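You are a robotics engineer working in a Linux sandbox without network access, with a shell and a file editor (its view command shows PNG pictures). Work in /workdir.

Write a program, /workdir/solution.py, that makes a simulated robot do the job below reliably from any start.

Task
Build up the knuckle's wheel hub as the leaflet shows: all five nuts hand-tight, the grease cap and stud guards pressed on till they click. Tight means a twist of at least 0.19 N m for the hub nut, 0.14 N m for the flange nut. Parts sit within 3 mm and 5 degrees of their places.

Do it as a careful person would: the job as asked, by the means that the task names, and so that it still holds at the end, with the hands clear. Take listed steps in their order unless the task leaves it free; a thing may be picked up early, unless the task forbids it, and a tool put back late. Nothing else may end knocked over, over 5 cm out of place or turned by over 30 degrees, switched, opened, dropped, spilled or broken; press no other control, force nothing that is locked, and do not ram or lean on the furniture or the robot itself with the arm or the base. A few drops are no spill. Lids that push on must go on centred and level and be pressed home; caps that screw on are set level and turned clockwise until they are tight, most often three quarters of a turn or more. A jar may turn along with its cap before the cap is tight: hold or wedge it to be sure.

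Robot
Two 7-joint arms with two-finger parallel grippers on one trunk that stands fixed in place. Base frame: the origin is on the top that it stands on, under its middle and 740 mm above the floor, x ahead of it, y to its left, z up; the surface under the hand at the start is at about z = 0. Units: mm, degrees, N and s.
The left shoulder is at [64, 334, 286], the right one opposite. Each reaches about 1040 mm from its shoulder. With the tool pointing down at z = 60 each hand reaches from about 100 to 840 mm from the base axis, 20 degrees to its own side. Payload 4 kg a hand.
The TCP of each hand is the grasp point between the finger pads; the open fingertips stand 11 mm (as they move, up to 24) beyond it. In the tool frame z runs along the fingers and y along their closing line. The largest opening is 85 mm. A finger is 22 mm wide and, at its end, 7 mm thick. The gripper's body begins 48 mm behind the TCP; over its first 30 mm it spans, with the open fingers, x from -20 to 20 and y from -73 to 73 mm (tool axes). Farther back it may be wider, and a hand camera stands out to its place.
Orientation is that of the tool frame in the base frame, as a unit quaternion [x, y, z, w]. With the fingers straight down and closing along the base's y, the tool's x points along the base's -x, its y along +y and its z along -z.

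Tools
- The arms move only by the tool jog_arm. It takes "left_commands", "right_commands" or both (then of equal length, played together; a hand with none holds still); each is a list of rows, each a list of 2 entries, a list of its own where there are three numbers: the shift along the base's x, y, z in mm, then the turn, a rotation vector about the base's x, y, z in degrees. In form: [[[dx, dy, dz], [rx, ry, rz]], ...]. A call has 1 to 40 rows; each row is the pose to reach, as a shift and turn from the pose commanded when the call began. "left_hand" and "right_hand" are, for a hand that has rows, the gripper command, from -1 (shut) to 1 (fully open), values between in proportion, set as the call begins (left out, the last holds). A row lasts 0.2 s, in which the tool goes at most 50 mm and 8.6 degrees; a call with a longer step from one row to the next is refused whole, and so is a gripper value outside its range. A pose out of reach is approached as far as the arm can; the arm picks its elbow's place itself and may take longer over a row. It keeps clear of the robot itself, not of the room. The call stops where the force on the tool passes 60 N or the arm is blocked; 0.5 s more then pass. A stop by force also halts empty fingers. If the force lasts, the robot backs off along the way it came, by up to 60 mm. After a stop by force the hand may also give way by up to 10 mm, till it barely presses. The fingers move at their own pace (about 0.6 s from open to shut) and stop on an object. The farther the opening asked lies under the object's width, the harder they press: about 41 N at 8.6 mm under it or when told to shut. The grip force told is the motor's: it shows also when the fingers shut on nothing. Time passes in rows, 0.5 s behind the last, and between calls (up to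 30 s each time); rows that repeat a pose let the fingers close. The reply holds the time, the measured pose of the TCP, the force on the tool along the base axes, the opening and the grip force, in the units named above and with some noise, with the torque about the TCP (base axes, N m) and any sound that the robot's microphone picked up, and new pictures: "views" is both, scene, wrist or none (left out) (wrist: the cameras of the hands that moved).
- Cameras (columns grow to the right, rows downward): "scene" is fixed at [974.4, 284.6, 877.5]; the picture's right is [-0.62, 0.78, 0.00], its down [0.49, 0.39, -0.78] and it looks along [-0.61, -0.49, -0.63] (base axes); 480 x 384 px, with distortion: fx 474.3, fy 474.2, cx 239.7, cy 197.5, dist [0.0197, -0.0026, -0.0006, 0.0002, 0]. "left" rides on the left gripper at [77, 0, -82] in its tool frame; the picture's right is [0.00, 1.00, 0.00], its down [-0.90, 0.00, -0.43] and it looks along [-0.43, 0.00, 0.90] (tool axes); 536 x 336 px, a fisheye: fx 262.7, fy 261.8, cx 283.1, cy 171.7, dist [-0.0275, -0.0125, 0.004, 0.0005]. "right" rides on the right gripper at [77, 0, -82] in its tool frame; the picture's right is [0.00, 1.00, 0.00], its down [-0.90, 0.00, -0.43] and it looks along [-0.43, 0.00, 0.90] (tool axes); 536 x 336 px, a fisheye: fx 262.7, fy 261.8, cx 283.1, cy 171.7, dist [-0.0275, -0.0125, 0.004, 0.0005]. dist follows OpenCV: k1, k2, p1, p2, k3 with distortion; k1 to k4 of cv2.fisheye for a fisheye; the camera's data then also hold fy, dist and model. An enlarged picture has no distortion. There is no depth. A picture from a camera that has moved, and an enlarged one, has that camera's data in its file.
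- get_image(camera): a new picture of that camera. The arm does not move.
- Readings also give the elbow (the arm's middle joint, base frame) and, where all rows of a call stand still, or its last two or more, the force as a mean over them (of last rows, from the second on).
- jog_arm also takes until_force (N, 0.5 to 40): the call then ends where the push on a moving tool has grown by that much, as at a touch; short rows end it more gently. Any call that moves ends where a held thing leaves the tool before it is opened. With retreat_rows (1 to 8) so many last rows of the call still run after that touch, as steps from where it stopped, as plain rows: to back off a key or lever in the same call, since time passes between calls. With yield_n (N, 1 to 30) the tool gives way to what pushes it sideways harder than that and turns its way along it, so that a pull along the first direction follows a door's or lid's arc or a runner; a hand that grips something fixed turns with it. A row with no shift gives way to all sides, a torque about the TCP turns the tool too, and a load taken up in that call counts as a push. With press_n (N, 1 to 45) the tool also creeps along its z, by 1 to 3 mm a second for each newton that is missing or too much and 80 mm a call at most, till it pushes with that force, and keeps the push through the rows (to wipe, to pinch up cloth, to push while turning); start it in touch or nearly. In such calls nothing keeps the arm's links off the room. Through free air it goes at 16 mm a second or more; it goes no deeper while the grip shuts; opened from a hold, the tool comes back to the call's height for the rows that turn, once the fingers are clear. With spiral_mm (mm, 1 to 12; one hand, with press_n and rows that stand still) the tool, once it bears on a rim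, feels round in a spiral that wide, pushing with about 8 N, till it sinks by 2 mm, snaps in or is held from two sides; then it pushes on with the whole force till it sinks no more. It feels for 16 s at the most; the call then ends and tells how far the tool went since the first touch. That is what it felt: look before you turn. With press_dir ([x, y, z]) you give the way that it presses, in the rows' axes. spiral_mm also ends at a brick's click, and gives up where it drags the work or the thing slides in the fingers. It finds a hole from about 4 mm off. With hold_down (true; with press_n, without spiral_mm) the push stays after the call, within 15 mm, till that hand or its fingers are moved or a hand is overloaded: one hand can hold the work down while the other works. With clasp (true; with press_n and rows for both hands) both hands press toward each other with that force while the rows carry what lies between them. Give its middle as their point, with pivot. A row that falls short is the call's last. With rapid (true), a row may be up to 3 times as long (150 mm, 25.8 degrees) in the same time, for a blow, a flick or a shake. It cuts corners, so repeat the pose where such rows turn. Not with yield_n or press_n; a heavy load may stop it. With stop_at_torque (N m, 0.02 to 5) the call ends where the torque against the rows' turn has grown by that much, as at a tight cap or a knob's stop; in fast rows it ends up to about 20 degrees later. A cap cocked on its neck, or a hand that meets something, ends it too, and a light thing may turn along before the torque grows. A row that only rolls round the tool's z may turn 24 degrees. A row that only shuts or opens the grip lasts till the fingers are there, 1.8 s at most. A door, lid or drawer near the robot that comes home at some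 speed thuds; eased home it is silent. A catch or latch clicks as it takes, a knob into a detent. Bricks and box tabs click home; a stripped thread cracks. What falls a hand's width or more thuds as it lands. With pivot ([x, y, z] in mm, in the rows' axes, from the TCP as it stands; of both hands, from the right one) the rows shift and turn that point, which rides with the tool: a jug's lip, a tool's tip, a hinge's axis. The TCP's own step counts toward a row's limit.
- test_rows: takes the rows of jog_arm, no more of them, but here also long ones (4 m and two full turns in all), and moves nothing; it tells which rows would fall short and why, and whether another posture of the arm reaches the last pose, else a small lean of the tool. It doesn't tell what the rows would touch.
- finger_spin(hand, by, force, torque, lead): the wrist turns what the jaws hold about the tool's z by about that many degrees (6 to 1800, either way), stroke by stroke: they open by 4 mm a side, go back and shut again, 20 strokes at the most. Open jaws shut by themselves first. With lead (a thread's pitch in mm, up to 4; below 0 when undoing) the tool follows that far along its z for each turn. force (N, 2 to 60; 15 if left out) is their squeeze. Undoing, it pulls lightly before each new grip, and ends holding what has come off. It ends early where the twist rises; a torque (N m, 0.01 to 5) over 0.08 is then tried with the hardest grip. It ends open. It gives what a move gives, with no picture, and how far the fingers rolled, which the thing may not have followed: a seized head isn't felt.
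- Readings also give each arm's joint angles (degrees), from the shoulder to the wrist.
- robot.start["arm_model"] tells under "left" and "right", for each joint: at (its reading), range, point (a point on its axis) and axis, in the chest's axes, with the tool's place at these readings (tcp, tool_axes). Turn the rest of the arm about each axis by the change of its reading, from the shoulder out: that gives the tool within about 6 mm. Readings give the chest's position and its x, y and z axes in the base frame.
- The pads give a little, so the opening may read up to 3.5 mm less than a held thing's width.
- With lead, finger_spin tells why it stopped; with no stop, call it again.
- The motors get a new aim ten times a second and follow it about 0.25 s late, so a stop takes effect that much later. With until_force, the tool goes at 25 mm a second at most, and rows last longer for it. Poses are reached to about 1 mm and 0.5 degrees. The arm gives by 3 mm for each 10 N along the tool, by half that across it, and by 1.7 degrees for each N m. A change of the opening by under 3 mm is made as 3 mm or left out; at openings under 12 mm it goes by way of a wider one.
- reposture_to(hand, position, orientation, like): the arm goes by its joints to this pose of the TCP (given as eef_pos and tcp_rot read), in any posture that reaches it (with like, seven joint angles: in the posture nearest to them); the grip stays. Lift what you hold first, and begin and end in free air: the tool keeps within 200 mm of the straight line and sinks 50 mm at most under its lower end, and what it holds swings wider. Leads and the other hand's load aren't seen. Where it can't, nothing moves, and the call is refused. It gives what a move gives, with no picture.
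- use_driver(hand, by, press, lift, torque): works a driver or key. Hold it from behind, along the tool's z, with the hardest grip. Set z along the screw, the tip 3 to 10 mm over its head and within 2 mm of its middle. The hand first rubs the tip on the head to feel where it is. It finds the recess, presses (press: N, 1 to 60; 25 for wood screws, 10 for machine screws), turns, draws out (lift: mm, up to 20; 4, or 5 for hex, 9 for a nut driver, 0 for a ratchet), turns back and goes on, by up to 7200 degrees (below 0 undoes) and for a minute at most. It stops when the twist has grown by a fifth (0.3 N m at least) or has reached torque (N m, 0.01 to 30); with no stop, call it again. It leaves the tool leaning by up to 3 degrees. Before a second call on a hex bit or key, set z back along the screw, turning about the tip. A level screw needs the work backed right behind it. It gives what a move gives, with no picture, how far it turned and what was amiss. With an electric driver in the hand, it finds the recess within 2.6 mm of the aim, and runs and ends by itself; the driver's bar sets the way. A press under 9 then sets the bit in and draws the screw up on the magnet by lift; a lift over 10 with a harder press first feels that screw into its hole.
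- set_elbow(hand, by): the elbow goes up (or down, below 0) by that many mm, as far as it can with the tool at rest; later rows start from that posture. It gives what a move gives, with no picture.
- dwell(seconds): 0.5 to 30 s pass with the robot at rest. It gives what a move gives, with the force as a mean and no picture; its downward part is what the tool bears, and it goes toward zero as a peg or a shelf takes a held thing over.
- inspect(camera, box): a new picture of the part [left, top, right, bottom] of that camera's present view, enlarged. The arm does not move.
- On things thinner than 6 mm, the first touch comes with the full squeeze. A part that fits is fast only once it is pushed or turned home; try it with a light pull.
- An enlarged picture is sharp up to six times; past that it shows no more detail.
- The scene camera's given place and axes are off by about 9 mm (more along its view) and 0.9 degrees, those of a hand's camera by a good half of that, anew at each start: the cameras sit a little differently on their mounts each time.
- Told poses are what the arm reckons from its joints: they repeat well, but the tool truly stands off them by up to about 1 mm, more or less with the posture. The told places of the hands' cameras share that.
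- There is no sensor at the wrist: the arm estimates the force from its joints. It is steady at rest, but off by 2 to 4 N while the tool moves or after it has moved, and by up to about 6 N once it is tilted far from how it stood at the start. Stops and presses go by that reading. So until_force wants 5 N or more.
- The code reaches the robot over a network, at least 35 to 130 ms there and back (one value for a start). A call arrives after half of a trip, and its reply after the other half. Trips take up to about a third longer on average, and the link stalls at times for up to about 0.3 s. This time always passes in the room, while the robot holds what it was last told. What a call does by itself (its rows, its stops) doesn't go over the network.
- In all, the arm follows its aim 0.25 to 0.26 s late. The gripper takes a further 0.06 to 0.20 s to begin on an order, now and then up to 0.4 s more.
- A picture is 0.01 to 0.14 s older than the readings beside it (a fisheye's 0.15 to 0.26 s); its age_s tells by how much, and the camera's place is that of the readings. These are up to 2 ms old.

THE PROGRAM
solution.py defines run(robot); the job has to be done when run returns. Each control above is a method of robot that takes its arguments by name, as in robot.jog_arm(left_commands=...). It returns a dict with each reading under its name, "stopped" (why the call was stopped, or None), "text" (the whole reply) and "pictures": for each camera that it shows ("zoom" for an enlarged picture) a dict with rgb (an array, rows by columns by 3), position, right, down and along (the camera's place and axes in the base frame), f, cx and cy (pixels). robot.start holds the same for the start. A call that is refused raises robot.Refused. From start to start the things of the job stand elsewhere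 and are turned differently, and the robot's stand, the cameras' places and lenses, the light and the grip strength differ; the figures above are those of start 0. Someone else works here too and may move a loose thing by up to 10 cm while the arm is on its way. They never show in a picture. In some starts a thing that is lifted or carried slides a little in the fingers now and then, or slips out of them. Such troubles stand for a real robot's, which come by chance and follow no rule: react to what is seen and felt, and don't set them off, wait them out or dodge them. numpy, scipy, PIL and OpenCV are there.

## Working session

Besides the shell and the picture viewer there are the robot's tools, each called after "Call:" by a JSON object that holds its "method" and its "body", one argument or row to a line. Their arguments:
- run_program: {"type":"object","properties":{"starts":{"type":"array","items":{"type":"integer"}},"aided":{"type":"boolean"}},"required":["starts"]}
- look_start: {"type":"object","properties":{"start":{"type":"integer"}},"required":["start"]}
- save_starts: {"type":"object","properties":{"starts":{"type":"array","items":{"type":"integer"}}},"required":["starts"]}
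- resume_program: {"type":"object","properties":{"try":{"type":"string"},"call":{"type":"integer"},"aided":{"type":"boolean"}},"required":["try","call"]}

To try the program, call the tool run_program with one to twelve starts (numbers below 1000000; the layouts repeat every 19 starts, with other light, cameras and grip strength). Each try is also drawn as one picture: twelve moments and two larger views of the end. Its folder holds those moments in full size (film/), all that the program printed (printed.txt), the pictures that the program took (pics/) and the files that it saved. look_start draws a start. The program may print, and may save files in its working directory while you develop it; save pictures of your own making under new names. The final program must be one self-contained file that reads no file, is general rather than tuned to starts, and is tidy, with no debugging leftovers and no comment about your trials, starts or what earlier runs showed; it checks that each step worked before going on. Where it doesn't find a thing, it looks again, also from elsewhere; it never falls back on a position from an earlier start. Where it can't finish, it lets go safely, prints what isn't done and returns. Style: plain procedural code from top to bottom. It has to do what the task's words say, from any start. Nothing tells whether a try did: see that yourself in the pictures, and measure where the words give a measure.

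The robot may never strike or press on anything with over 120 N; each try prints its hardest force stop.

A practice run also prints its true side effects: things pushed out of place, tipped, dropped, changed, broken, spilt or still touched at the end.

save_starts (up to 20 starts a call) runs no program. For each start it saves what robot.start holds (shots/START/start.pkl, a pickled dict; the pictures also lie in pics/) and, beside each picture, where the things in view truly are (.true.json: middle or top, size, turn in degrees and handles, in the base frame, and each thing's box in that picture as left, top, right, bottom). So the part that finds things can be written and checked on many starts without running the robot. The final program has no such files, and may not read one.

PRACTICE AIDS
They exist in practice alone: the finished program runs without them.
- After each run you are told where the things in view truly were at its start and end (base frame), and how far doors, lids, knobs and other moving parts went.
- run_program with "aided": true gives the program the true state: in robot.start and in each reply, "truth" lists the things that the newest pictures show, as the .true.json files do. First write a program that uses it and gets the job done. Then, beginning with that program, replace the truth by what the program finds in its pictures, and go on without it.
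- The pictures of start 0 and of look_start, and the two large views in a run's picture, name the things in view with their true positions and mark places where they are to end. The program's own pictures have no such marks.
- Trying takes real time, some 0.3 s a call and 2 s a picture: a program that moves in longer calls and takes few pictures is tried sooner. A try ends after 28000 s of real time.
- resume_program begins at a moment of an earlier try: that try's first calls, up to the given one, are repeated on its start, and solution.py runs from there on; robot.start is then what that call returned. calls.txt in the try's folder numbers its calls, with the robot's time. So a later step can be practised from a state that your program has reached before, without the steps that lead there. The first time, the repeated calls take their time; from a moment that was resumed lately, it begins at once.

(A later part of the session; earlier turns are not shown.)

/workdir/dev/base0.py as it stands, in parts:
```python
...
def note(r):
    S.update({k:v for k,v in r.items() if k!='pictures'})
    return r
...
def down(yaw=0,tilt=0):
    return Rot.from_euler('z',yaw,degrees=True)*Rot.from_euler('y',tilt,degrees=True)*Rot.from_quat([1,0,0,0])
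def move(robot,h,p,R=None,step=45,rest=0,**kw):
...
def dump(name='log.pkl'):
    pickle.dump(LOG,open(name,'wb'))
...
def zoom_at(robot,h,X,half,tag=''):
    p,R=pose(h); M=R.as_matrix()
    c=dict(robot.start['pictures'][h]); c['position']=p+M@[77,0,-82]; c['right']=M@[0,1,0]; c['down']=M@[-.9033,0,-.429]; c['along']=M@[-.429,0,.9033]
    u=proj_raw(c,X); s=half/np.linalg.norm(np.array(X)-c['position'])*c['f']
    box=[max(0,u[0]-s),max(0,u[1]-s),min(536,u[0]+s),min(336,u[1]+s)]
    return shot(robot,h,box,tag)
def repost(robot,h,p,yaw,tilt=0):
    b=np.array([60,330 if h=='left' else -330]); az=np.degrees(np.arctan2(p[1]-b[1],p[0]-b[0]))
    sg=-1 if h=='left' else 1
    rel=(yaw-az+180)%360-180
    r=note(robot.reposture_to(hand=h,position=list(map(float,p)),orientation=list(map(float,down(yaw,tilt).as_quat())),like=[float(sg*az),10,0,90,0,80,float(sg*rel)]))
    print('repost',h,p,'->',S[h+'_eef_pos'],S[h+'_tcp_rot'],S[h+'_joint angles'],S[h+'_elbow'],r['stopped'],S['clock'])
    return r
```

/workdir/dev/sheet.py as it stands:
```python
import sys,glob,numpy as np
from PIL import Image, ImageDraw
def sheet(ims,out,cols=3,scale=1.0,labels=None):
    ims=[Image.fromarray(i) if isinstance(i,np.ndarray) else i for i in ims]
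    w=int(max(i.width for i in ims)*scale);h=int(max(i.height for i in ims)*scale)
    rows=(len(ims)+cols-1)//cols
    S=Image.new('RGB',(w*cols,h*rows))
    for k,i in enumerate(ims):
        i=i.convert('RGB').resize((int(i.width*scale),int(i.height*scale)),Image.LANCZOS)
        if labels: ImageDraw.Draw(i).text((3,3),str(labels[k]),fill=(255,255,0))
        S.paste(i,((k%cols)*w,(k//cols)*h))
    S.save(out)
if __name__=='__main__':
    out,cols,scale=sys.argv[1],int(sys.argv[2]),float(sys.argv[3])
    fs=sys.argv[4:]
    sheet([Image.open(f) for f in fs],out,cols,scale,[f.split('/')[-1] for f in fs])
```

```bash
cd /workdir; cat > dev/cal0.py <<'EOF'
import pickle,sys,numpy as np,cv2,time
from scipy.spatial.transform import Rotation as Rot
from scipy.optimize import least_squares
np.set_printoptions(precision=2,suppress=True,linewidth=150)
NOM=np.array([[0,1,0],[-.9033,0,-.429],[-.429,0,.9033]]).T
NOM=Rot.from_matrix(NOM).as_matrix()
def told(e,mode):
    p=e['pic']
    if mode=='cam':
        return np.array(p['position']),Rot.from_matrix(np.array([p['right'],p['down'],p['along']]).T).as_matrix()
    s=e['state'];h=e['hand']
    R=Rot.from_quat(s[h+'_tcp_rot']).as_matrix()
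    return np.array(s[h+'_eef_pos'])+R@[77,0,-82],R@NOM
def cam(e,x,mode='cam'):
    t,C=told(e,mode); p=e['pic']
    return dict(t=t+C@x[:3],C=C@Rot.from_rotvec(x[3:6],degrees=True).as_matrix(),f=p['f'],cx=p['cx'],cy=p['cy'],rgb=p['rgb'])
def proj(c,X):
    d=(X-c['t'])@c['C']
    return np.stack([c['cx']+c['f']*d[...,0]/d[...,2],c['cy']+c['f']*d[...,1]/d[...,2]],-1)
def back(c,u,z):
    d=np.stack([(u[...,0]-c['cx'])/c['f'],(u[...,1]-c['cy'])/c['f'],np.ones(u.shape[:-1])],-1)@c['C'].T
    return c['t']+d*((z-c['t'][2])/d[...,2])[...,None]
def ortho(c,ctr,half,res,z):
    g=np.arange(-half,half,res)
    X=np.stack([ctr[0]+g[:,None]+0*g[None],ctr[1]+g[None]+0*g[:,None],z+0*g[:,None]*g[None]],-1)
    u=proj(c,X).astype(np.float32)
    return cv2.remap(c['rgb'],u[...,0],u[...,1],cv2.INTER_LINEAR),X
def tex(im):
    f=im.astype(np.float32); g=np.log(f.sum(-1)+10)
    s=f.sum(-1)+1; ch=cv2.GaussianBlur((f[...,0]-f[...,2])/s,(0,0),1.5); sm=cv2.GaussianBlur(s,(0,0),1)
    med=np.median(ch[s>100]); m=(abs(ch-med)<0.045)&(s>100)
    m=cv2.erode(m.astype(np.uint8),np.ones((7,7)))>0
    w=m.astype(np.float32)
    hp=cv2.GaussianBlur(g,(0,0),1.0)-cv2.GaussianBlur(g*w,(0,0),5)/(cv2.GaussianBlur(w,(0,0),5)+1e-4)
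    return hp*w,m
def match(E,x,ctr,srch,mode,res=0.7,hw=24):
    cs=[cam(e,x,mode) for e in E]
    O=[ortho(c,ctr,180,res,x[6]) for c in cs]; T=[tex(o[0]) for o in O]; X=O[0][1]
    n=X.shape[0]; s=int(srch/res); out=[]
    for i in range(len(E)):
      for j in range(i+1,len(E)):
        for a in range(hw+s,n-hw-s,hw*3//2):
          for b in range(hw+s,n-hw-s,hw*3//2):
            if T[i][1][a-hw:a+hw,b-hw:b+hw].mean()<0.97 or T[j][1][a-hw:a+hw,b-hw:b+hw].mean()<0.9: continue
            r=cv2.matchTemplate(T[j][0][a-hw-s:a+hw+s,b-hw-s:b+hw+s],T[i][0][a-hw:a+hw,b-hw:b+hw],cv2.TM_CCOEFF_NORMED)
            p,q=np.unravel_index(r.argmax(),r.shape)
            if r[p,q]<0.6 or not(0<p<2*s and 0<q<2*s): continue
            g=np.array([r[p+1,q]-r[p-1,q],r[p,q+1]-r[p,q-1]])/2
            h=(r[p+1,q+1]+r[p-1,q-1]-r[p+1,q-1]-r[p-1,q+1])/4
            H=-np.array([[r[p+1,q]+r[p-1,q]-2*r[p,q],h],[h,r[p,q+1]+r[p,q-1]-2*r[p,q]]])
            if np.linalg.eigvalsh(H)[0]<0.003: continue
            d=(np.array([p,q])-s+np.linalg.solve(H,g))*res
            out.append((i,j,*proj(cs[i],X[a,b]),*proj(cs[j],X[a,b]+[d[0],d[1],0]),r[p,q]))
    return np.array(out)
def solve(E,M,x,mode):
    def f(x):
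        A=np.zeros((len(M),3));B=A.copy()
        for k,e in enumerate(E):
            c=cam(e,x,mode); m=M[:,0]==k; A[m]=back(c,M[m,2:4],x[6]); m=M[:,1]==k; B[m]=back(c,M[m,4:6],x[6])
        return (A-B)[:,:2].ravel()
    r=least_squares(f,x,loss='cauchy',f_scale=0.5)
    return r.x,r.fun.reshape(-1,2)
if __name__=='__main__':
  L=pickle.load(open('runs/005_start1/log.pkl','rb'))
  E=[e for e in L if e['tag']=='C' and e['box'] is not None]
  for mode in ['cam','tcp']:
    x=np.zeros(7);t=time.time()
    for s in [20,4,3]:
        M=match(E,x,[340,50],s,mode); x,r=solve(E,M,x,mode)
        print(mode,len(M),x,np.percentile(np.hypot(*r.T),[25,50,75,90]),time.time()-t)
    for i in range(6):
        print([np.median(r[(M[:,0]==i)&(M[:,1]==j)],0) for j in range(i+1,6) if ((M[:,0]==i)&(M[:,1]==j)).any()])
EOF
python3 dev/cal0.py
```

```text
cam 513 [  2.05  -5.6   21.54  -0.24   0.44  -0.2  -26.06] [0.43 0.63 1.01 1.48] 0.4828224182128906
cam 594 [  2.07  -3.74  17.62  -0.24   0.45  -0.24 -21.92] [0.41 0.59 0.87 1.32] 1.0820503234863281
cam 611 [  2.1   -3.31  16.78  -0.23   0.44  -0.23 -21.04] [0.4  0.59 0.87 1.21] 1.649618148803711
[array([0.43, 0.18]), array([0.07, 0.22]), array([-0.24,  0.06]), array([ 0.15, -0.62]), array([ 0.23, -0.13])]
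[array([-0.34,  0.26]), array([-0.69, -0.12]), array([-0.3 , -0.72]), array([-0.16, -0.33])]
[array([-0.34, -0.23]), array([ 0.08, -0.86]), array([ 0.13, -0.4 ])]
[array([ 0.5 , -0.62]), array([ 0.47, -0.17])]
[array([0.09, 0.49])]
[]
tcp 509 [  1.64  -8.94  29.1   -0.33   0.48  -0.19 -33.  ] [0.45 0.68 1.03 1.47] 0.42166972160339355
tcp 607 [  1.7   -5.06  21.19  -0.3    0.47  -0.19 -24.55] [0.44 0.69 0.99 1.28] 0.9809103012084961
tcp 578 [  1.65  -5.45  21.84  -0.31   0.48  -0.19 -25.39] [0.45 0.68 0.93 1.25] 1.5279994010925293
[array([ 0.43, -0.08]), array([-0.04,  0.5 ]), array([-0.54, -0.01]), array([ 0.02, -0.21]), array([ 0.3 , -0.28])]
[array([-0.44,  0.58]), array([-0.92,  0.04]), array([-0.4 , -0.24]), array([-0.13, -0.19])]
[array([-0.44, -0.33]), array([ 0.11, -0.62]), array([ 0.34, -0.68])]
[array([ 0.52, -0.23]), array([ 0.88, -0.11])]
[array([ 0.34, -0.01])]
[]
```

```bash
cd /workdir; cat dev/base0.py > solution.py; cat >> solution.py <<'EOF'
def run(robot):
    note(robot.start)
    repost(robot,'left',[330,400,350],0)
    repost(robot,'right',[330,-290,400],0)
    def go(p,yaw,tilt=0):
        move(robot,'right',p,down(yaw,tilt),rest=3)
    P=dict(shield=([242,-581,8],95),bearing=([405,-465,24],70),seal=([410,-659,4],36),hub=([409,-74,38],70),washer=([215,85,14],34),bush=([485,-288,15],24),sensor=([195,176,19],26),nut=([244,10,7],18),hubnut=([314,173,7],22),cap=([420,-288,12],32),guard=([373,92,13],20),holder=([215,-65,15],50),rack=([325,-40,15],90))
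    def z(*names):
        for n in names: zoom_at(robot,'right',P[n][0],P[n][1],n)
    K=np.array([330,-290,220])
    go([330,-290,400],0); zoom_at(robot,'right',[335,-290,205],130,'Kall')
    go([380,-290,330],0); zoom_at(robot,'right',[335,-290,205],130,'Kall'); z('bush','cap')
    go([520,-290,330],0); zoom_at(robot,'right',[335,-290,150],150,'Kall')
    go([560,-290,200],0,30); zoom_at(robot,'right',[335,-290,180],130,'Kall'); zoom_at(robot,'right',[335,-290,220],70,'Kall'); z('bush','cap')
    go([560,-290,60],0,30);  z('bush','cap','bearing','hub'); zoom_at(robot,'right',[335,-290,100],130,'Kall')
    go([560,-290,330],0)
    go([420,-560,330],-60); zoom_at(robot,'right',[335,-290,150],150,'Kall')
    go([420,-560,140],-60); z('shield','bearing','seal'); zoom_at(robot,'right',[335,-290,150],150,'Kall')
    go([300,-620,140],-120); z('shield','bearing','seal')
    go([430,-600,140],30); z('shield','bearing','seal')
    go([420,-560,380],0)
    go([400,-20,380],40);  zoom_at(robot,'right',[335,-290,150],150,'Kall')
    go([400,-20,150],40); z('hub','guard','nut','rack'); zoom_at(robot,'right',[335,-290,150],150,'Kall')
    go([400,-20,150],-20); z('hub','guard')
    go([300,40,120],130); z('hub','nut','washer','sensor','hubnut','holder','rack')
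    go([260,150,90],60); z('nut','washer','sensor','hubnut','guard')
    go([260,130,90],-30); z('nut','washer','sensor','hubnut','holder')
    dump()
EOF
```

```text
(no output)
```

Call:
{"method": "run_program", "body": {
  "starts": [1]
}}

```text
start 1: the program crashed; ended at 61 s after 54 calls; force stops 0; side effects: none; picture: runs/006_start1/film.png
truly, at the start (base frame, mm): splash shield middle [242.0, -581.0, 8.0], turned -2.0 degrees; bearing unit middle [405.0, -465.0, 24.0], turned -82.0 degrees; grease seal middle [410.0, -659.0, 4.0], turned 4.0 degrees; wheel hub middle [409.0, -74.0, 38.0], turned 98.0 degrees; hub washer middle [215.0, 85.0, 14.0], turned 90.0 degrees; guide bush middle [485.0, -288.0, 15.0], turned -124.0 degrees; guide bush middle [80.0, -175.0, 15.0], turned 135.0 degrees; speed sensor middle [195.0, 176.0, 19.0], turned 60.0 degrees; flange nut middle [158.0, -145.0, 7.0], turned 40.0 degrees; flange nut middle [244.0, 10.0, 7.0], turned -170.0 degrees; flange nut middle [294.0, -160.0, 7.0], turned -123.0 degrees; flange nut middle [450.0, 162.0, 7.0], turned -13.0 degrees; hub nut middle [314.0, 173.0, 7.0], turned -91.0 degrees; grease cap middle [420.0, -288.0, 12.0], turned -62.0 degrees; stud guard middle [281.0, -61.0, 13.0], turned 10.0 degrees; stud guard middle [373.0, 92.0, 13.0], turned 174.0 degrees
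truly, at the end (base frame, mm): splash shield middle [242.0, -581.0, 8.0], turned -2.0 degrees; bearing unit middle [405.0, -465.0, 24.0], turned -82.0 degrees; grease seal middle [410.0, -659.0, 4.0], turned 4.0 degrees; wheel hub middle [409.0, -74.0, 38.0], turned 98.0 degrees; hub washer middle [215.0, 85.0, 14.0], turned 90.0 degrees; guide bush middle [485.0, -288.0, 15.0], turned -124.0 degrees; guide bush middle [80.0, -175.0, 15.0], turned 135.0 degrees; speed sensor middle [195.0, 176.0, 19.0], turned 60.0 degrees; flange nut middle [158.0, -145.0, 7.0], turned 40.0 degrees; flange nut middle [244.0, 10.0, 7.0], turned -170.0 degrees; flange nut middle [294.0, -160.0, 7.0], turned -123.0 degrees; flange nut middle [450.0, 162.0, 7.0], turned -13.0 degrees; hub nut middle [314.0, 173.0, 7.0], turned -91.0 degrees; grease cap middle [420.0, -288.0, 12.0], turned -62.0 degrees; stud guard middle [281.0, -61.0, 13.0], turned 10.0 degrees; stud guard middle [373.0, 92.0, 13.0], turned 174.0 degrees
8] [227.0, -427.0, 659.9] [-0.9, 0.4, 0.3] 85.1 None 33.6
move right [ 300 -620  140] -> [300.2, -619.9, 140.0] [-0.5, 0.866, -0.002, 0.0] [-32.6, 22.7, 23.6, 114.8, -12.7, 44.7, -56.3] [195.8, -424.0, 672.9] [-1.3, 0.3, 0.9] 85.1 None 36.9
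move right [ 430 -600  140] -> [429.7, -599.7, 140.1] [0.966, 0.259, 0.0, 0.002] [-47.4, 31.8, -16.7, 98.3, 11.4, 51.4, 56.0] [205.1, -496.1, 644.0] [-0.8, -0.1, -0.1] 85.1 None 42.3
move right [ 420 -560  380] -> [420.5, -559.9, 379.7] [1.0, 0.001, 0.0, 0.0] [-41.1, 16.2, -11.9, 74.4, 3.3, 89.8, 29.7] [143.8, -410.1, 690.0] [0.3, -0.3, 0.0] 85.1 None 45.2
move right [400 -20 380] -> [399.7, -20.4, 380.1] [0.94, 0.341, 0.002, 0.0] [18.4, 24.6, -40.3, 67.4, 15.7, 93.0, -15.3] [225.1, -282.0, 670.1] [-0.3, -0.3, 0.4] 85.1 None 49.1
move right [400 -20 150] -> [400.0, -19.8, 150.2] [0.94, 0.341, 0.0, 0.001] [19.6, 35.1, -35.2, 96.3, 23.6, 56.3, -23.3] [287.0, -256.1, 632.0] [-1.1, -0.5, 1.1] 85.1 None 51.6
move right [400 -20 150] -> [400.4, -20.0, 150.3] [0.985, -0.174, -0.002, -0.001] [28.7, 31.8, -19.9, 96.7, 12.5, 53.7, -73.3] [255.9, -228.9, 644.0] [-1.1, -0.1, 1.0] 85.1 None 55.1
move right [300  40 120] -> [299.4, 39.6, 119.2] [0.423, 0.906, -0.001, 0.0] [21.8, 44.9, -57.5, 102.0, 44.1, 59.0, 33.4] [334.9, -229.0, 588.0] [-0.4, -1.4, -0.6] 85.1 None 60.4
Traceback (most recent call last):
  File "solution.py", line 73, in run
    go([300,40,120],130); z('hub','nut','washer','sensor','hubnut','holder','rack')
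                          ~^^^^^^^^^^^^^^^^^^^^^^^^^^^^^^^^^^^^^^^^^^^^^^^^^^^^^^^^
  File "solution.py", line 57, in z
    for n in names: zoom_at(robot,'right',P[n][0],P[n][1],n)
                    ~~~~~~~^^^^^^^^^^^^^^^^^^^^^^^^^^^^^^^^^
  File "solution.py", line 41, in zoom_at
    return shot(robot,h,box,tag)
  File "solution.py", line 24, in shot
    r=robot.get_image(camera=h) if box is None else robot.inspect(camera=h,box=[int(round(b)) for b in box])
                                                    ~~~~~~~~~~~~~^^^^^^^^^^^^^^^^^^^^^^^^^^^^^^^^^^^^^^^^^^^
Refused: -29 is not a number from 0 to 336
```

```bash
cd /workdir; python3 - <<'EOF'
import pickle,sys
sys.path.insert(0,'dev')
from sheet import sheet
L=pickle.load(open('runs/006_start1/log.pkl','rb'))
E=[(i,e) for i,e in enumerate(L) if e['tag']=='Kall']
sheet([e['pic']['rgb'] for i,e in E],'v/a.png',4,0.9,[f"{i} {e['tag']}" for i,e in E])
E=sorted([(i,e) for i,e in enumerate(L) if e['tag']!='Kall'],key=lambda t:t[1]['tag'])
sheet([e['pic']['rgb'] for i,e in E],'v/b.png',7,0.52,[f"{i} {e['tag']}" for i,e in E])
EOF
```

```text
Traceback (most recent call last):
  File "<stdin>", line 4, in <module>
FileNotFoundError: [Errno 2] No such file or directory: 'runs/006_start1/log.pkl'
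```

View /workdir/v/a.png

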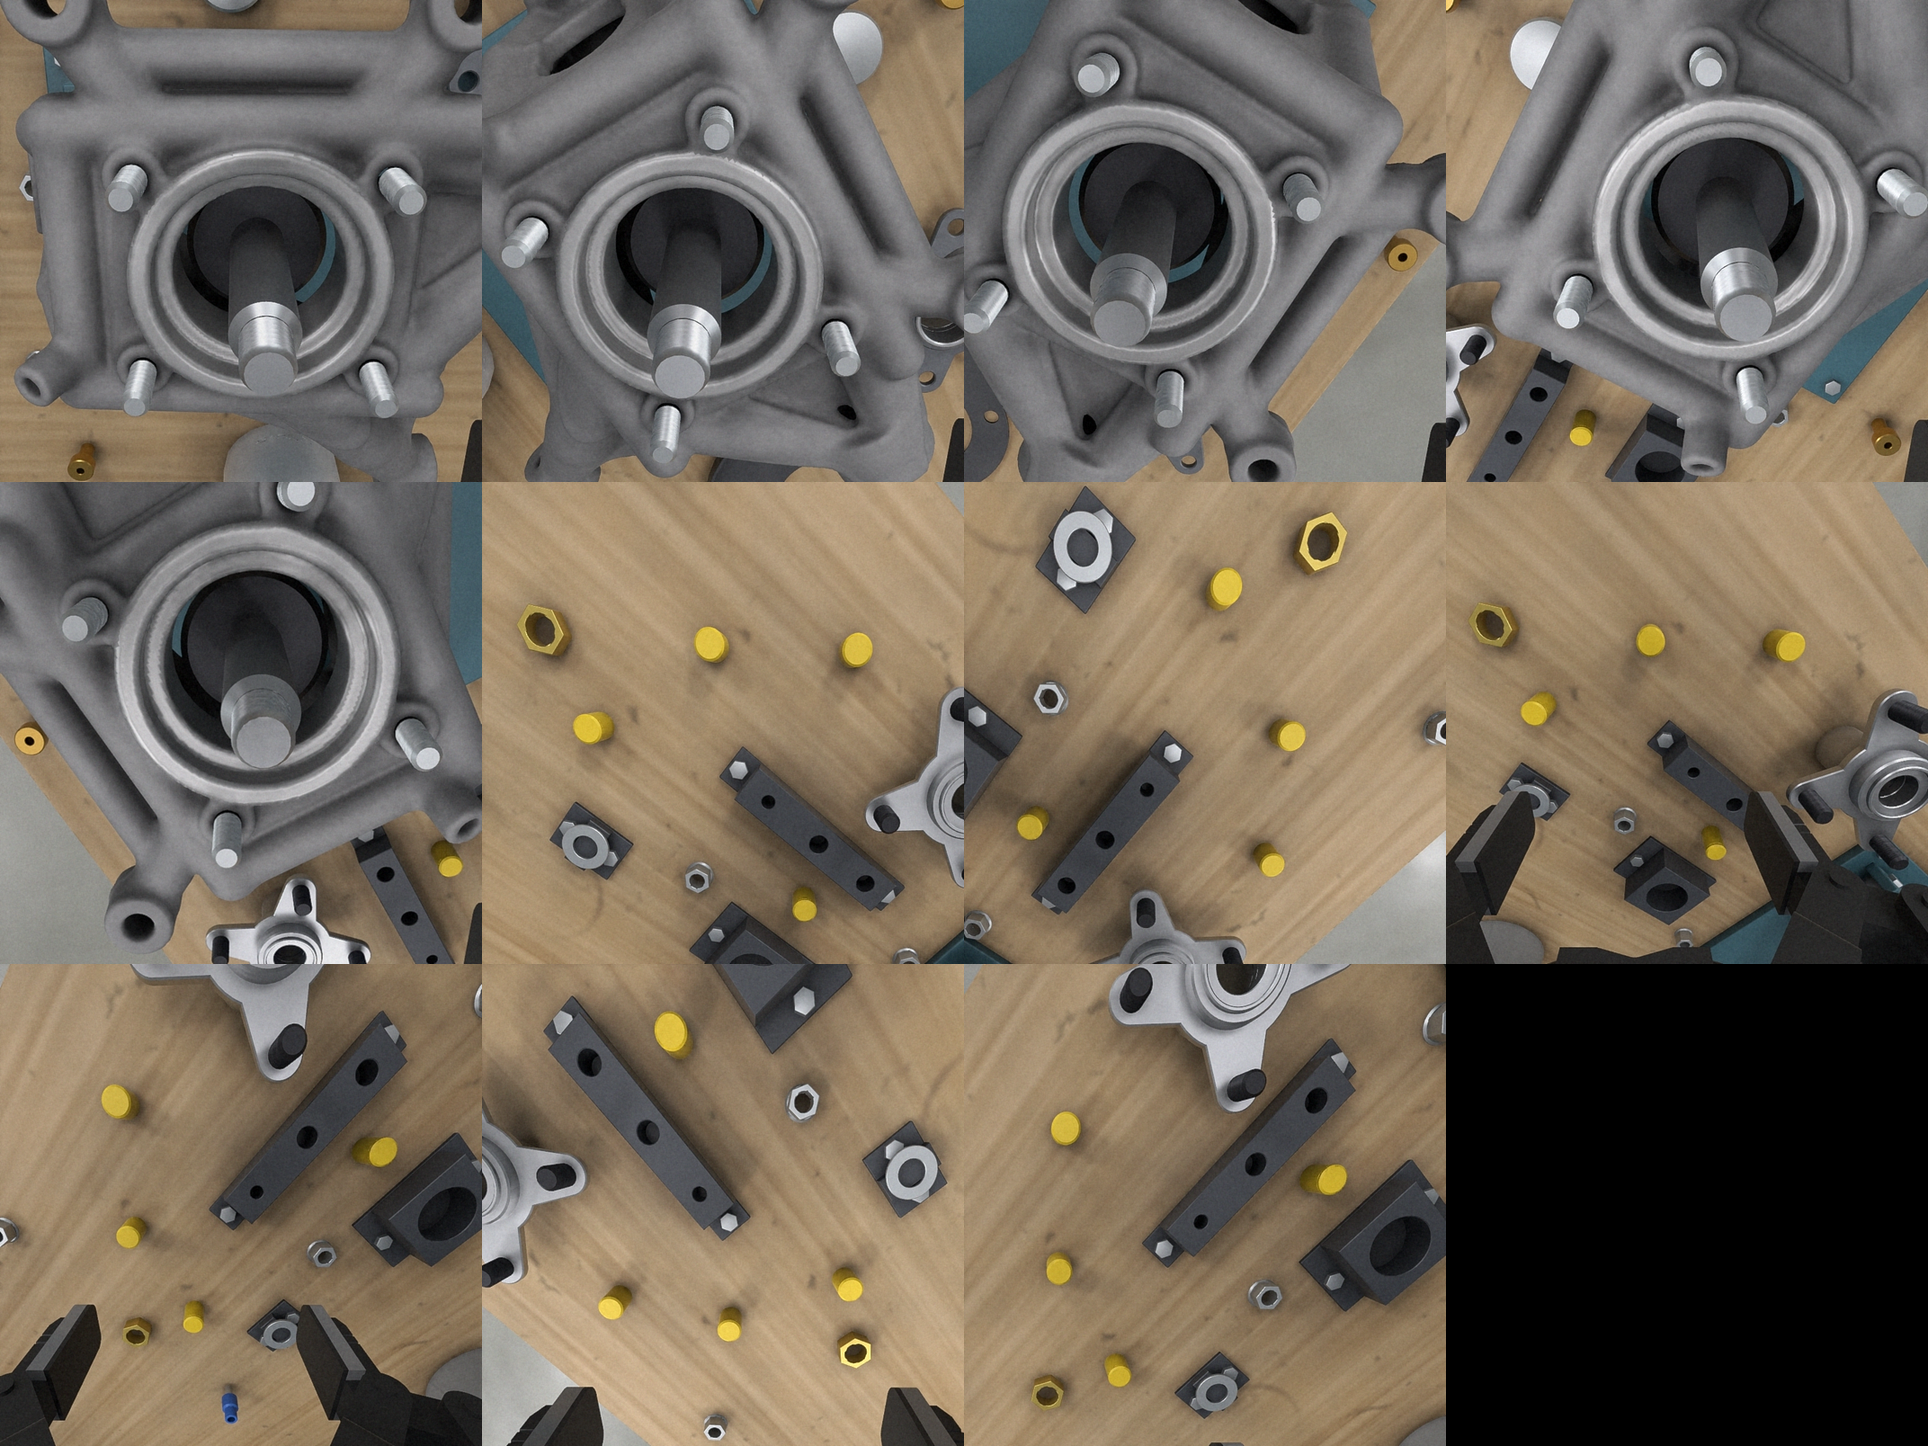

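View /workdir/v/b.png

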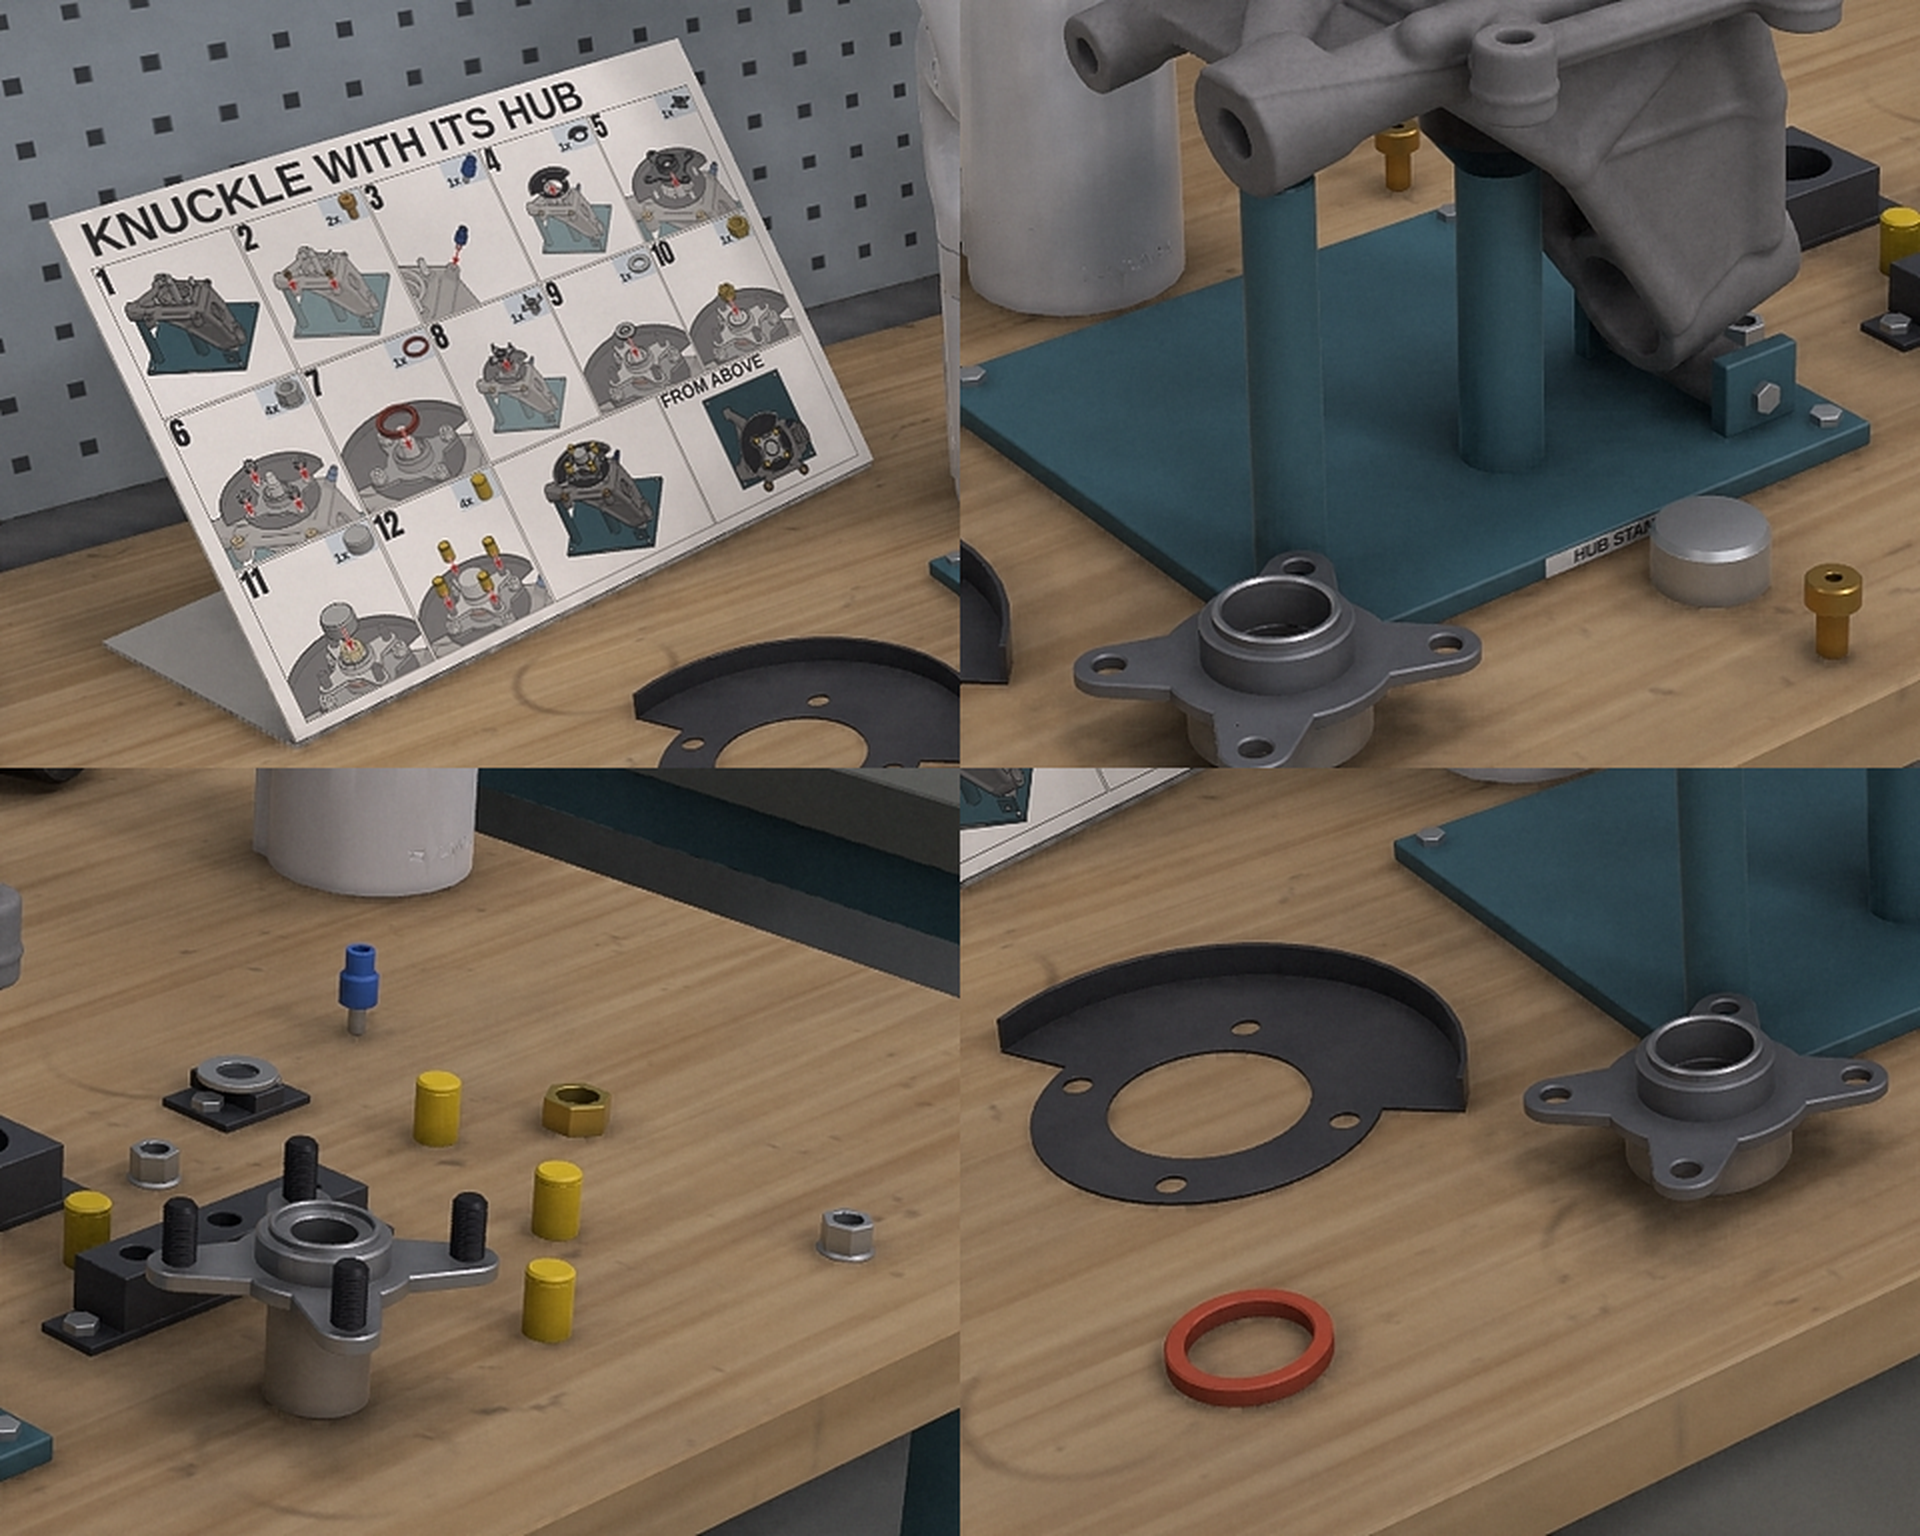

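```bash
cd /workdir; sed -i 's/^    return shot(robot,h,box,tag)/    if box[2]-box[0]<8 or box[3]-box[1]<8: return None\n    return shot(robot,h,box,tag)/' dev/base0.py
cat dev/base0.py > solution.py; cat >> solution.py <<'EOF'
def run(robot):
    note(robot.start)
    repost(robot,'left',[330,400,350],0)
    repost(robot,'right',[400,-100,400],40)
    def go(p,yaw,tilt=0):
        move(robot,'right',p,down(yaw,tilt),rest=3)
    P=dict(shield=([242,-581,8],95),bearing=([405,-465,24],70),seal=([410,-659,4],36),hub=([409,-74,38],70),washer=([215,85,14],34),bush=([485,-288,15],24),sensor=([195,176,19],26),nut=([244,10,7],18),hubnut=([314,173,7],22),cap=([420,-288,12],32),guard=([373,92,13],20),holder=([215,-65,15],50),rack=([325,-40,15],90))
    def z(*names):
        for n in names: zoom_at(robot,'right',P[n][0],P[n][1],n)
    go([400,-20,380],40)
    go([260,150,90],60); z('nut','washer','sensor','hubnut','guard')
    go([260,130,90],0); z('nut','washer','sensor','hubnut','holder')
    go([260,-20,120],60); z('nut','holder','rack')
    go([360,60,140],60); z('hub','rack')
    for b in [[290,120,400,230],[200,0,300,110]]: robot.inspect(camera='scene',box=b)
    dump()
EOF
cat > dev/load.py <<'EOF'
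import json,glob,numpy as np
from PIL import Image
def load(run,kind='zoom'):
    out={}
    for f in sorted(glob.glob(f'/workdir/runs/{run}*/pics/*_{kind}.png')):
        p=json.load(open(f[:-4]+'.json')); p={k:(np.array(v) if isinstance(v,list) else v) for k,v in p.items()}
        p['rgb']=np.array(Image.open(f).convert('RGB')); out[int(f.split('/')[-1].split('_')[0])]=p
    return out
EOF
python3 - <<'EOF'
import sys
sys.path.insert(0,'/workdir/dev')
from sheet import sheet
from load import load
P=load('006')
sheet([p['rgb'] for p in P.values()],'/workdir/v/a.png',8,0.45,list(P))
EOF
```

```text
(no output)
```

Call:
{"method": "run_program", "body": {
  "starts": [1]
}}

```text
start 1: the program ran to its end; ended at 29 s after 24 calls; force stops 0; side effects: none; picture: runs/007_start1/film.png
truly, at the start (base frame, mm): splash shield middle [242.0, -581.0, 8.0], turned -2.0 degrees; bearing unit middle [405.0, -465.0, 24.0], turned -82.0 degrees; grease seal middle [410.0, -659.0, 4.0], turned 4.0 degrees; wheel hub middle [409.0, -74.0, 38.0], turned 98.0 degrees; hub washer middle [215.0, 85.0, 14.0], turned 90.0 degrees; guide bush middle [485.0, -288.0, 15.0], turned -124.0 degrees; guide bush middle [80.0, -175.0, 15.0], turned 135.0 degrees; speed sensor middle [195.0, 176.0, 19.0], turned 60.0 degrees; flange nut middle [158.0, -145.0, 7.0], turned 40.0 degrees; flange nut middle [244.0, 10.0, 7.0], turned -170.0 degrees; flange nut middle [294.0, -160.0, 7.0], turned -123.0 degrees; flange nut middle [450.0, 162.0, 7.0], turned -13.0 degrees; hub nut middle [314.0, 173.0, 7.0], turned -91.0 degrees; grease cap middle [420.0, -288.0, 12.0], turned -62.0 degrees; stud guard middle [281.0, -61.0, 13.0], turned 10.0 degrees; stud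 guard middle [373.0, 92.0, 13.0], turned 174.0 degrees
truly, at the end (base frame, mm): splash shield middle [242.0, -581.0, 8.0], turned -2.0 degrees; bearing unit middle [405.0, -465.0, 24.0], turned -82.0 degrees; grease seal middle [410.0, -659.0, 4.0], turned 4.0 degrees; wheel hub middle [409.0, -74.0, 38.0], turned 98.0 degrees; hub washer middle [215.0, 85.0, 14.0], turned 90.0 degrees; guide bush middle [485.0, -288.0, 15.0], turned -124.0 degrees; guide bush middle [80.0, -175.0, 15.0], turned 135.0 degrees; speed sensor middle [195.0, 176.0, 19.0], turned 60.0 degrees; flange nut middle [158.0, -145.0, 7.0], turned 40.0 degrees; flange nut middle [244.0, 10.0, 7.0], turned -170.0 degrees; flange nut middle [294.0, -160.0, 7.0], turned -123.0 degrees; flange nut middle [450.0, 162.0, 7.0], turned -13.0 degrees; hub nut middle [314.0, 173.0, 7.0], turned -91.0 degrees; grease cap middle [420.0, -288.0, 12.0], turned -62.0 degrees; stud guard middle [281.0, -61.0, 13.0], turned 10.0 degrees; stud guard middle [373.0, 92.0, 13.0], turned 174.0 degrees
repost left [330, 400, 350] -> [330.0, 400.1, 350.4] [1.0, -0.002, -0.001, 0.001] [-19.5, -4.2, -4.2, 102.5, -0.3, 81.7, 15.6] [28.9, 324.9, 705.0] None 6.8
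repost right [400, -100, 400] -> [400.3, -100.1, 400.2] [0.94, 0.342, 0.0, 0.002] [42.7, 13.2, 11.8, 74.3, -2.5, 92.8, 8.7] [135.2, -268.1, 695.2] None 14.3
move right [400 -20 380] -> [399.7, -19.7, 379.6] [0.94, 0.341, -0.001, -0.003] [47.8, 20.2, 9.1, 68.4, -3.5, 91.7, 0.6] [162.0, -225.0, 680.2] [-0.9, -0.4, 0.4] 85.1 None 15.9
move right [260 150  90] -> [260.0, 149.2, 89.8] [0.865, 0.502, 0.002, 0.001] [68.1, 41.3, 1.3, 88.9, -0.9, 49.7, -6.3] [167.9, -74.0, 602.0] [-0.7, -0.4, 0.5] 85.1 None 18.9
move right [260 130  90] -> [259.7, 130.6, 90.7] [1.0, 0.0, 0.001, -0.001] [76.8, 40.0, 16.7, 93.0, -14.2, 49.0, -54.5] [127.1, -67.2, 607.0] [-0.9, -0.2, 0.1] 85.1 None 22.4
move right [260 -20 120] -> [260.0, -20.2, 119.3] [0.867, 0.498, -0.002, 0.001] [56.9, 23.8, -0.1, 116.6, 0.1, 39.9, 2.8] [156.8, -191.0, 671.1] [-1.0, 0.3, -0.1] 85.1 None 25.9
move right [360  60 140] -> [360.4, 59.9, 140.4] [0.866, 0.5, 0.0, 0.0] [53.2, 34.3, 1.5, 91.5, -1.0, 54.3, 8.6] [206.2, -143.1, 634.0] [-1.2, -0.5, 0.5] 85.1 None 28.3
```

View /workdir/v/a.png

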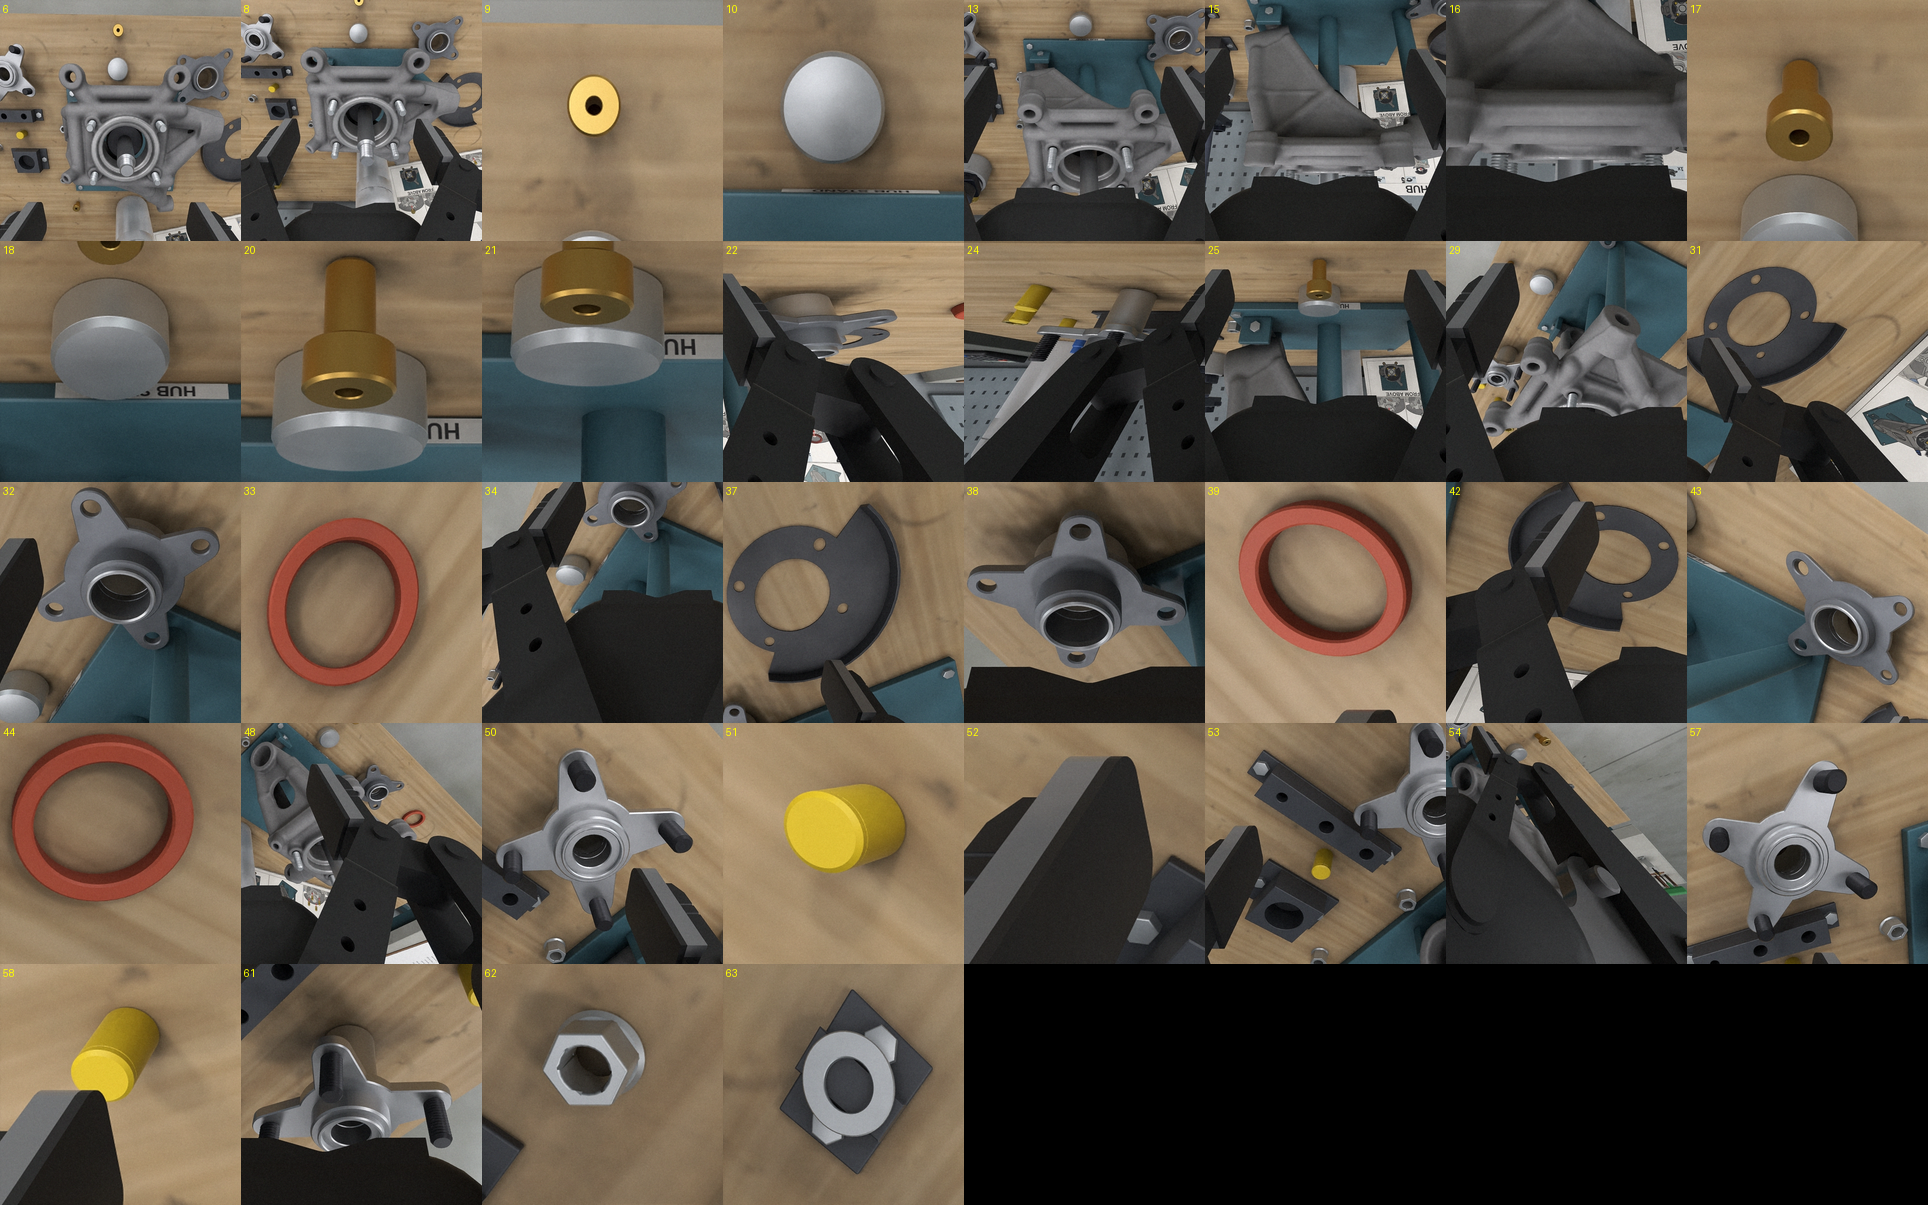

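```bash
cd /workdir; cat > dev/meas.py <<'EOF'
import sys,pickle,numpy as np,cv2
sys.path.insert(0,'/workdir/dev')
import cal0
from cal0 import proj,back
from load import load
from sheet import sheet
from scipy.spatial.transform import Rotation as Rot
from scipy.optimize import least_squares
def C(p,x): return cal0.cam(dict(pic=p),x,'cam')
def plane(c,o,a,b,half,n=600,grid=10):
    g=(np.arange(n)+.5)/n*2*half-half
    X=np.array(o,float)+g[None,:,None]*np.array(a,float)-g[:,None,None]*np.array(b,float)
    u=proj(c,X).astype(np.float32)
    im=cv2.remap(c['rgb'],u[...,0],u[...,1],cv2.INTER_CUBIC)
    im=(255*(im/255.)**0.8).astype(np.uint8)
    if grid:
        ov=im.copy()
        for k in range(-int(half//grid),int(half//grid)+1):
            q=int(round((k*grid+half)/2/half*n-.5))
            col=(0,255,255) if k==0 else (0,255,0)
            cv2.line(ov,(q,0),(q,n),col,1); cv2.line(ov,(0,q),(n,q),col,1)
            cv2.putText(im,str(k*grid),(q+1,10),0,0.33,(255,255,255)); cv2.putText(im,str(-k*grid),(0,q-1),0,0.33,(255,255,255))
        im=cv2.addWeighted(im,.72,ov,.28,0)
    return im
def top(c,o,half,yaw=0,**k):
    t=np.radians(yaw)
    return plane(c,o,[np.cos(t),np.sin(t),0],[-np.sin(t),np.cos(t),0],half,**k)
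def side(c,o,half,**k):
    d=np.array(o)-c['t']; a=np.array([d[1],-d[0],0]); a/=np.linalg.norm(a)
    return plane(c,o,a,[0,0,1],half,**k)
X1=np.array([2.03,2.0,0,0,0,0,0.])
EOF
python3 - <<'EOF'
import sys; sys.path.insert(0,'/workdir/dev')
from meas import *
L=pickle.load(open('runs/005_start1/log.pkl','rb'))
E=[e for e in L if e['tag']=='C' and e['box'] is not None]
def solve(E,M,x,mode):
    def f(y):
        x=np.r_[y,0]
        A=np.zeros((len(M),3));B=A.copy()
        for k,e in enumerate(E):
            c=cal0.cam(e,x,mode); m=M[:,0]==k; A[m]=back(c,M[m,2:4],0); m=M[:,1]==k; B[m]=back(c,M[m,4:6],0)
        return (A-B)[:,:2].ravel()
    r=least_squares(f,x[:6],loss='cauchy',f_scale=0.5)
    return np.r_[r.x,0],r.fun.reshape(-1,2)
for mode in ['tcp','cam']:
    x=np.zeros(7)
    for s in [20,4,3]:
        M=cal0.match(E,x,[340,50],s,mode); x,r=solve(E,M,x,mode)
    print(mode,len(M),x,np.percentile(np.hypot(*r.T),[25,50,75,90]))
np.save('dev/x1.npy',x)
P=load('006');Q=load('007'); print(list(Q))
ims=[top(C(P[37],x),[242,-581,1],95,-2),top(C(P[43],x),[405,-465,30],70,-82),top(C(P[32],x),[405,-465,30],70,-82),
 top(C(P[57],x),[409,-74,52],70,98),top(C(P[50],x),[409,-74,52],70,98),top(C(P[6],x),[335,-290,210],130,0)]
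sheet(ims,'v/a.png',3)
EOF
```

```text
tcp 593 [ 1.58  5.79 -1.72 -0.27  0.47 -0.14  0.  ] [0.46 0.68 0.96 1.26]
cam 611 [ 2.07  5.94 -2.75 -0.21  0.41 -0.16  0.  ] [0.39 0.61 0.87 1.18]
[7, 8, 9, 11, 12, 14, 15, 16, 17, 18, 21, 22, 23, 25, 26, 27, 28]
```

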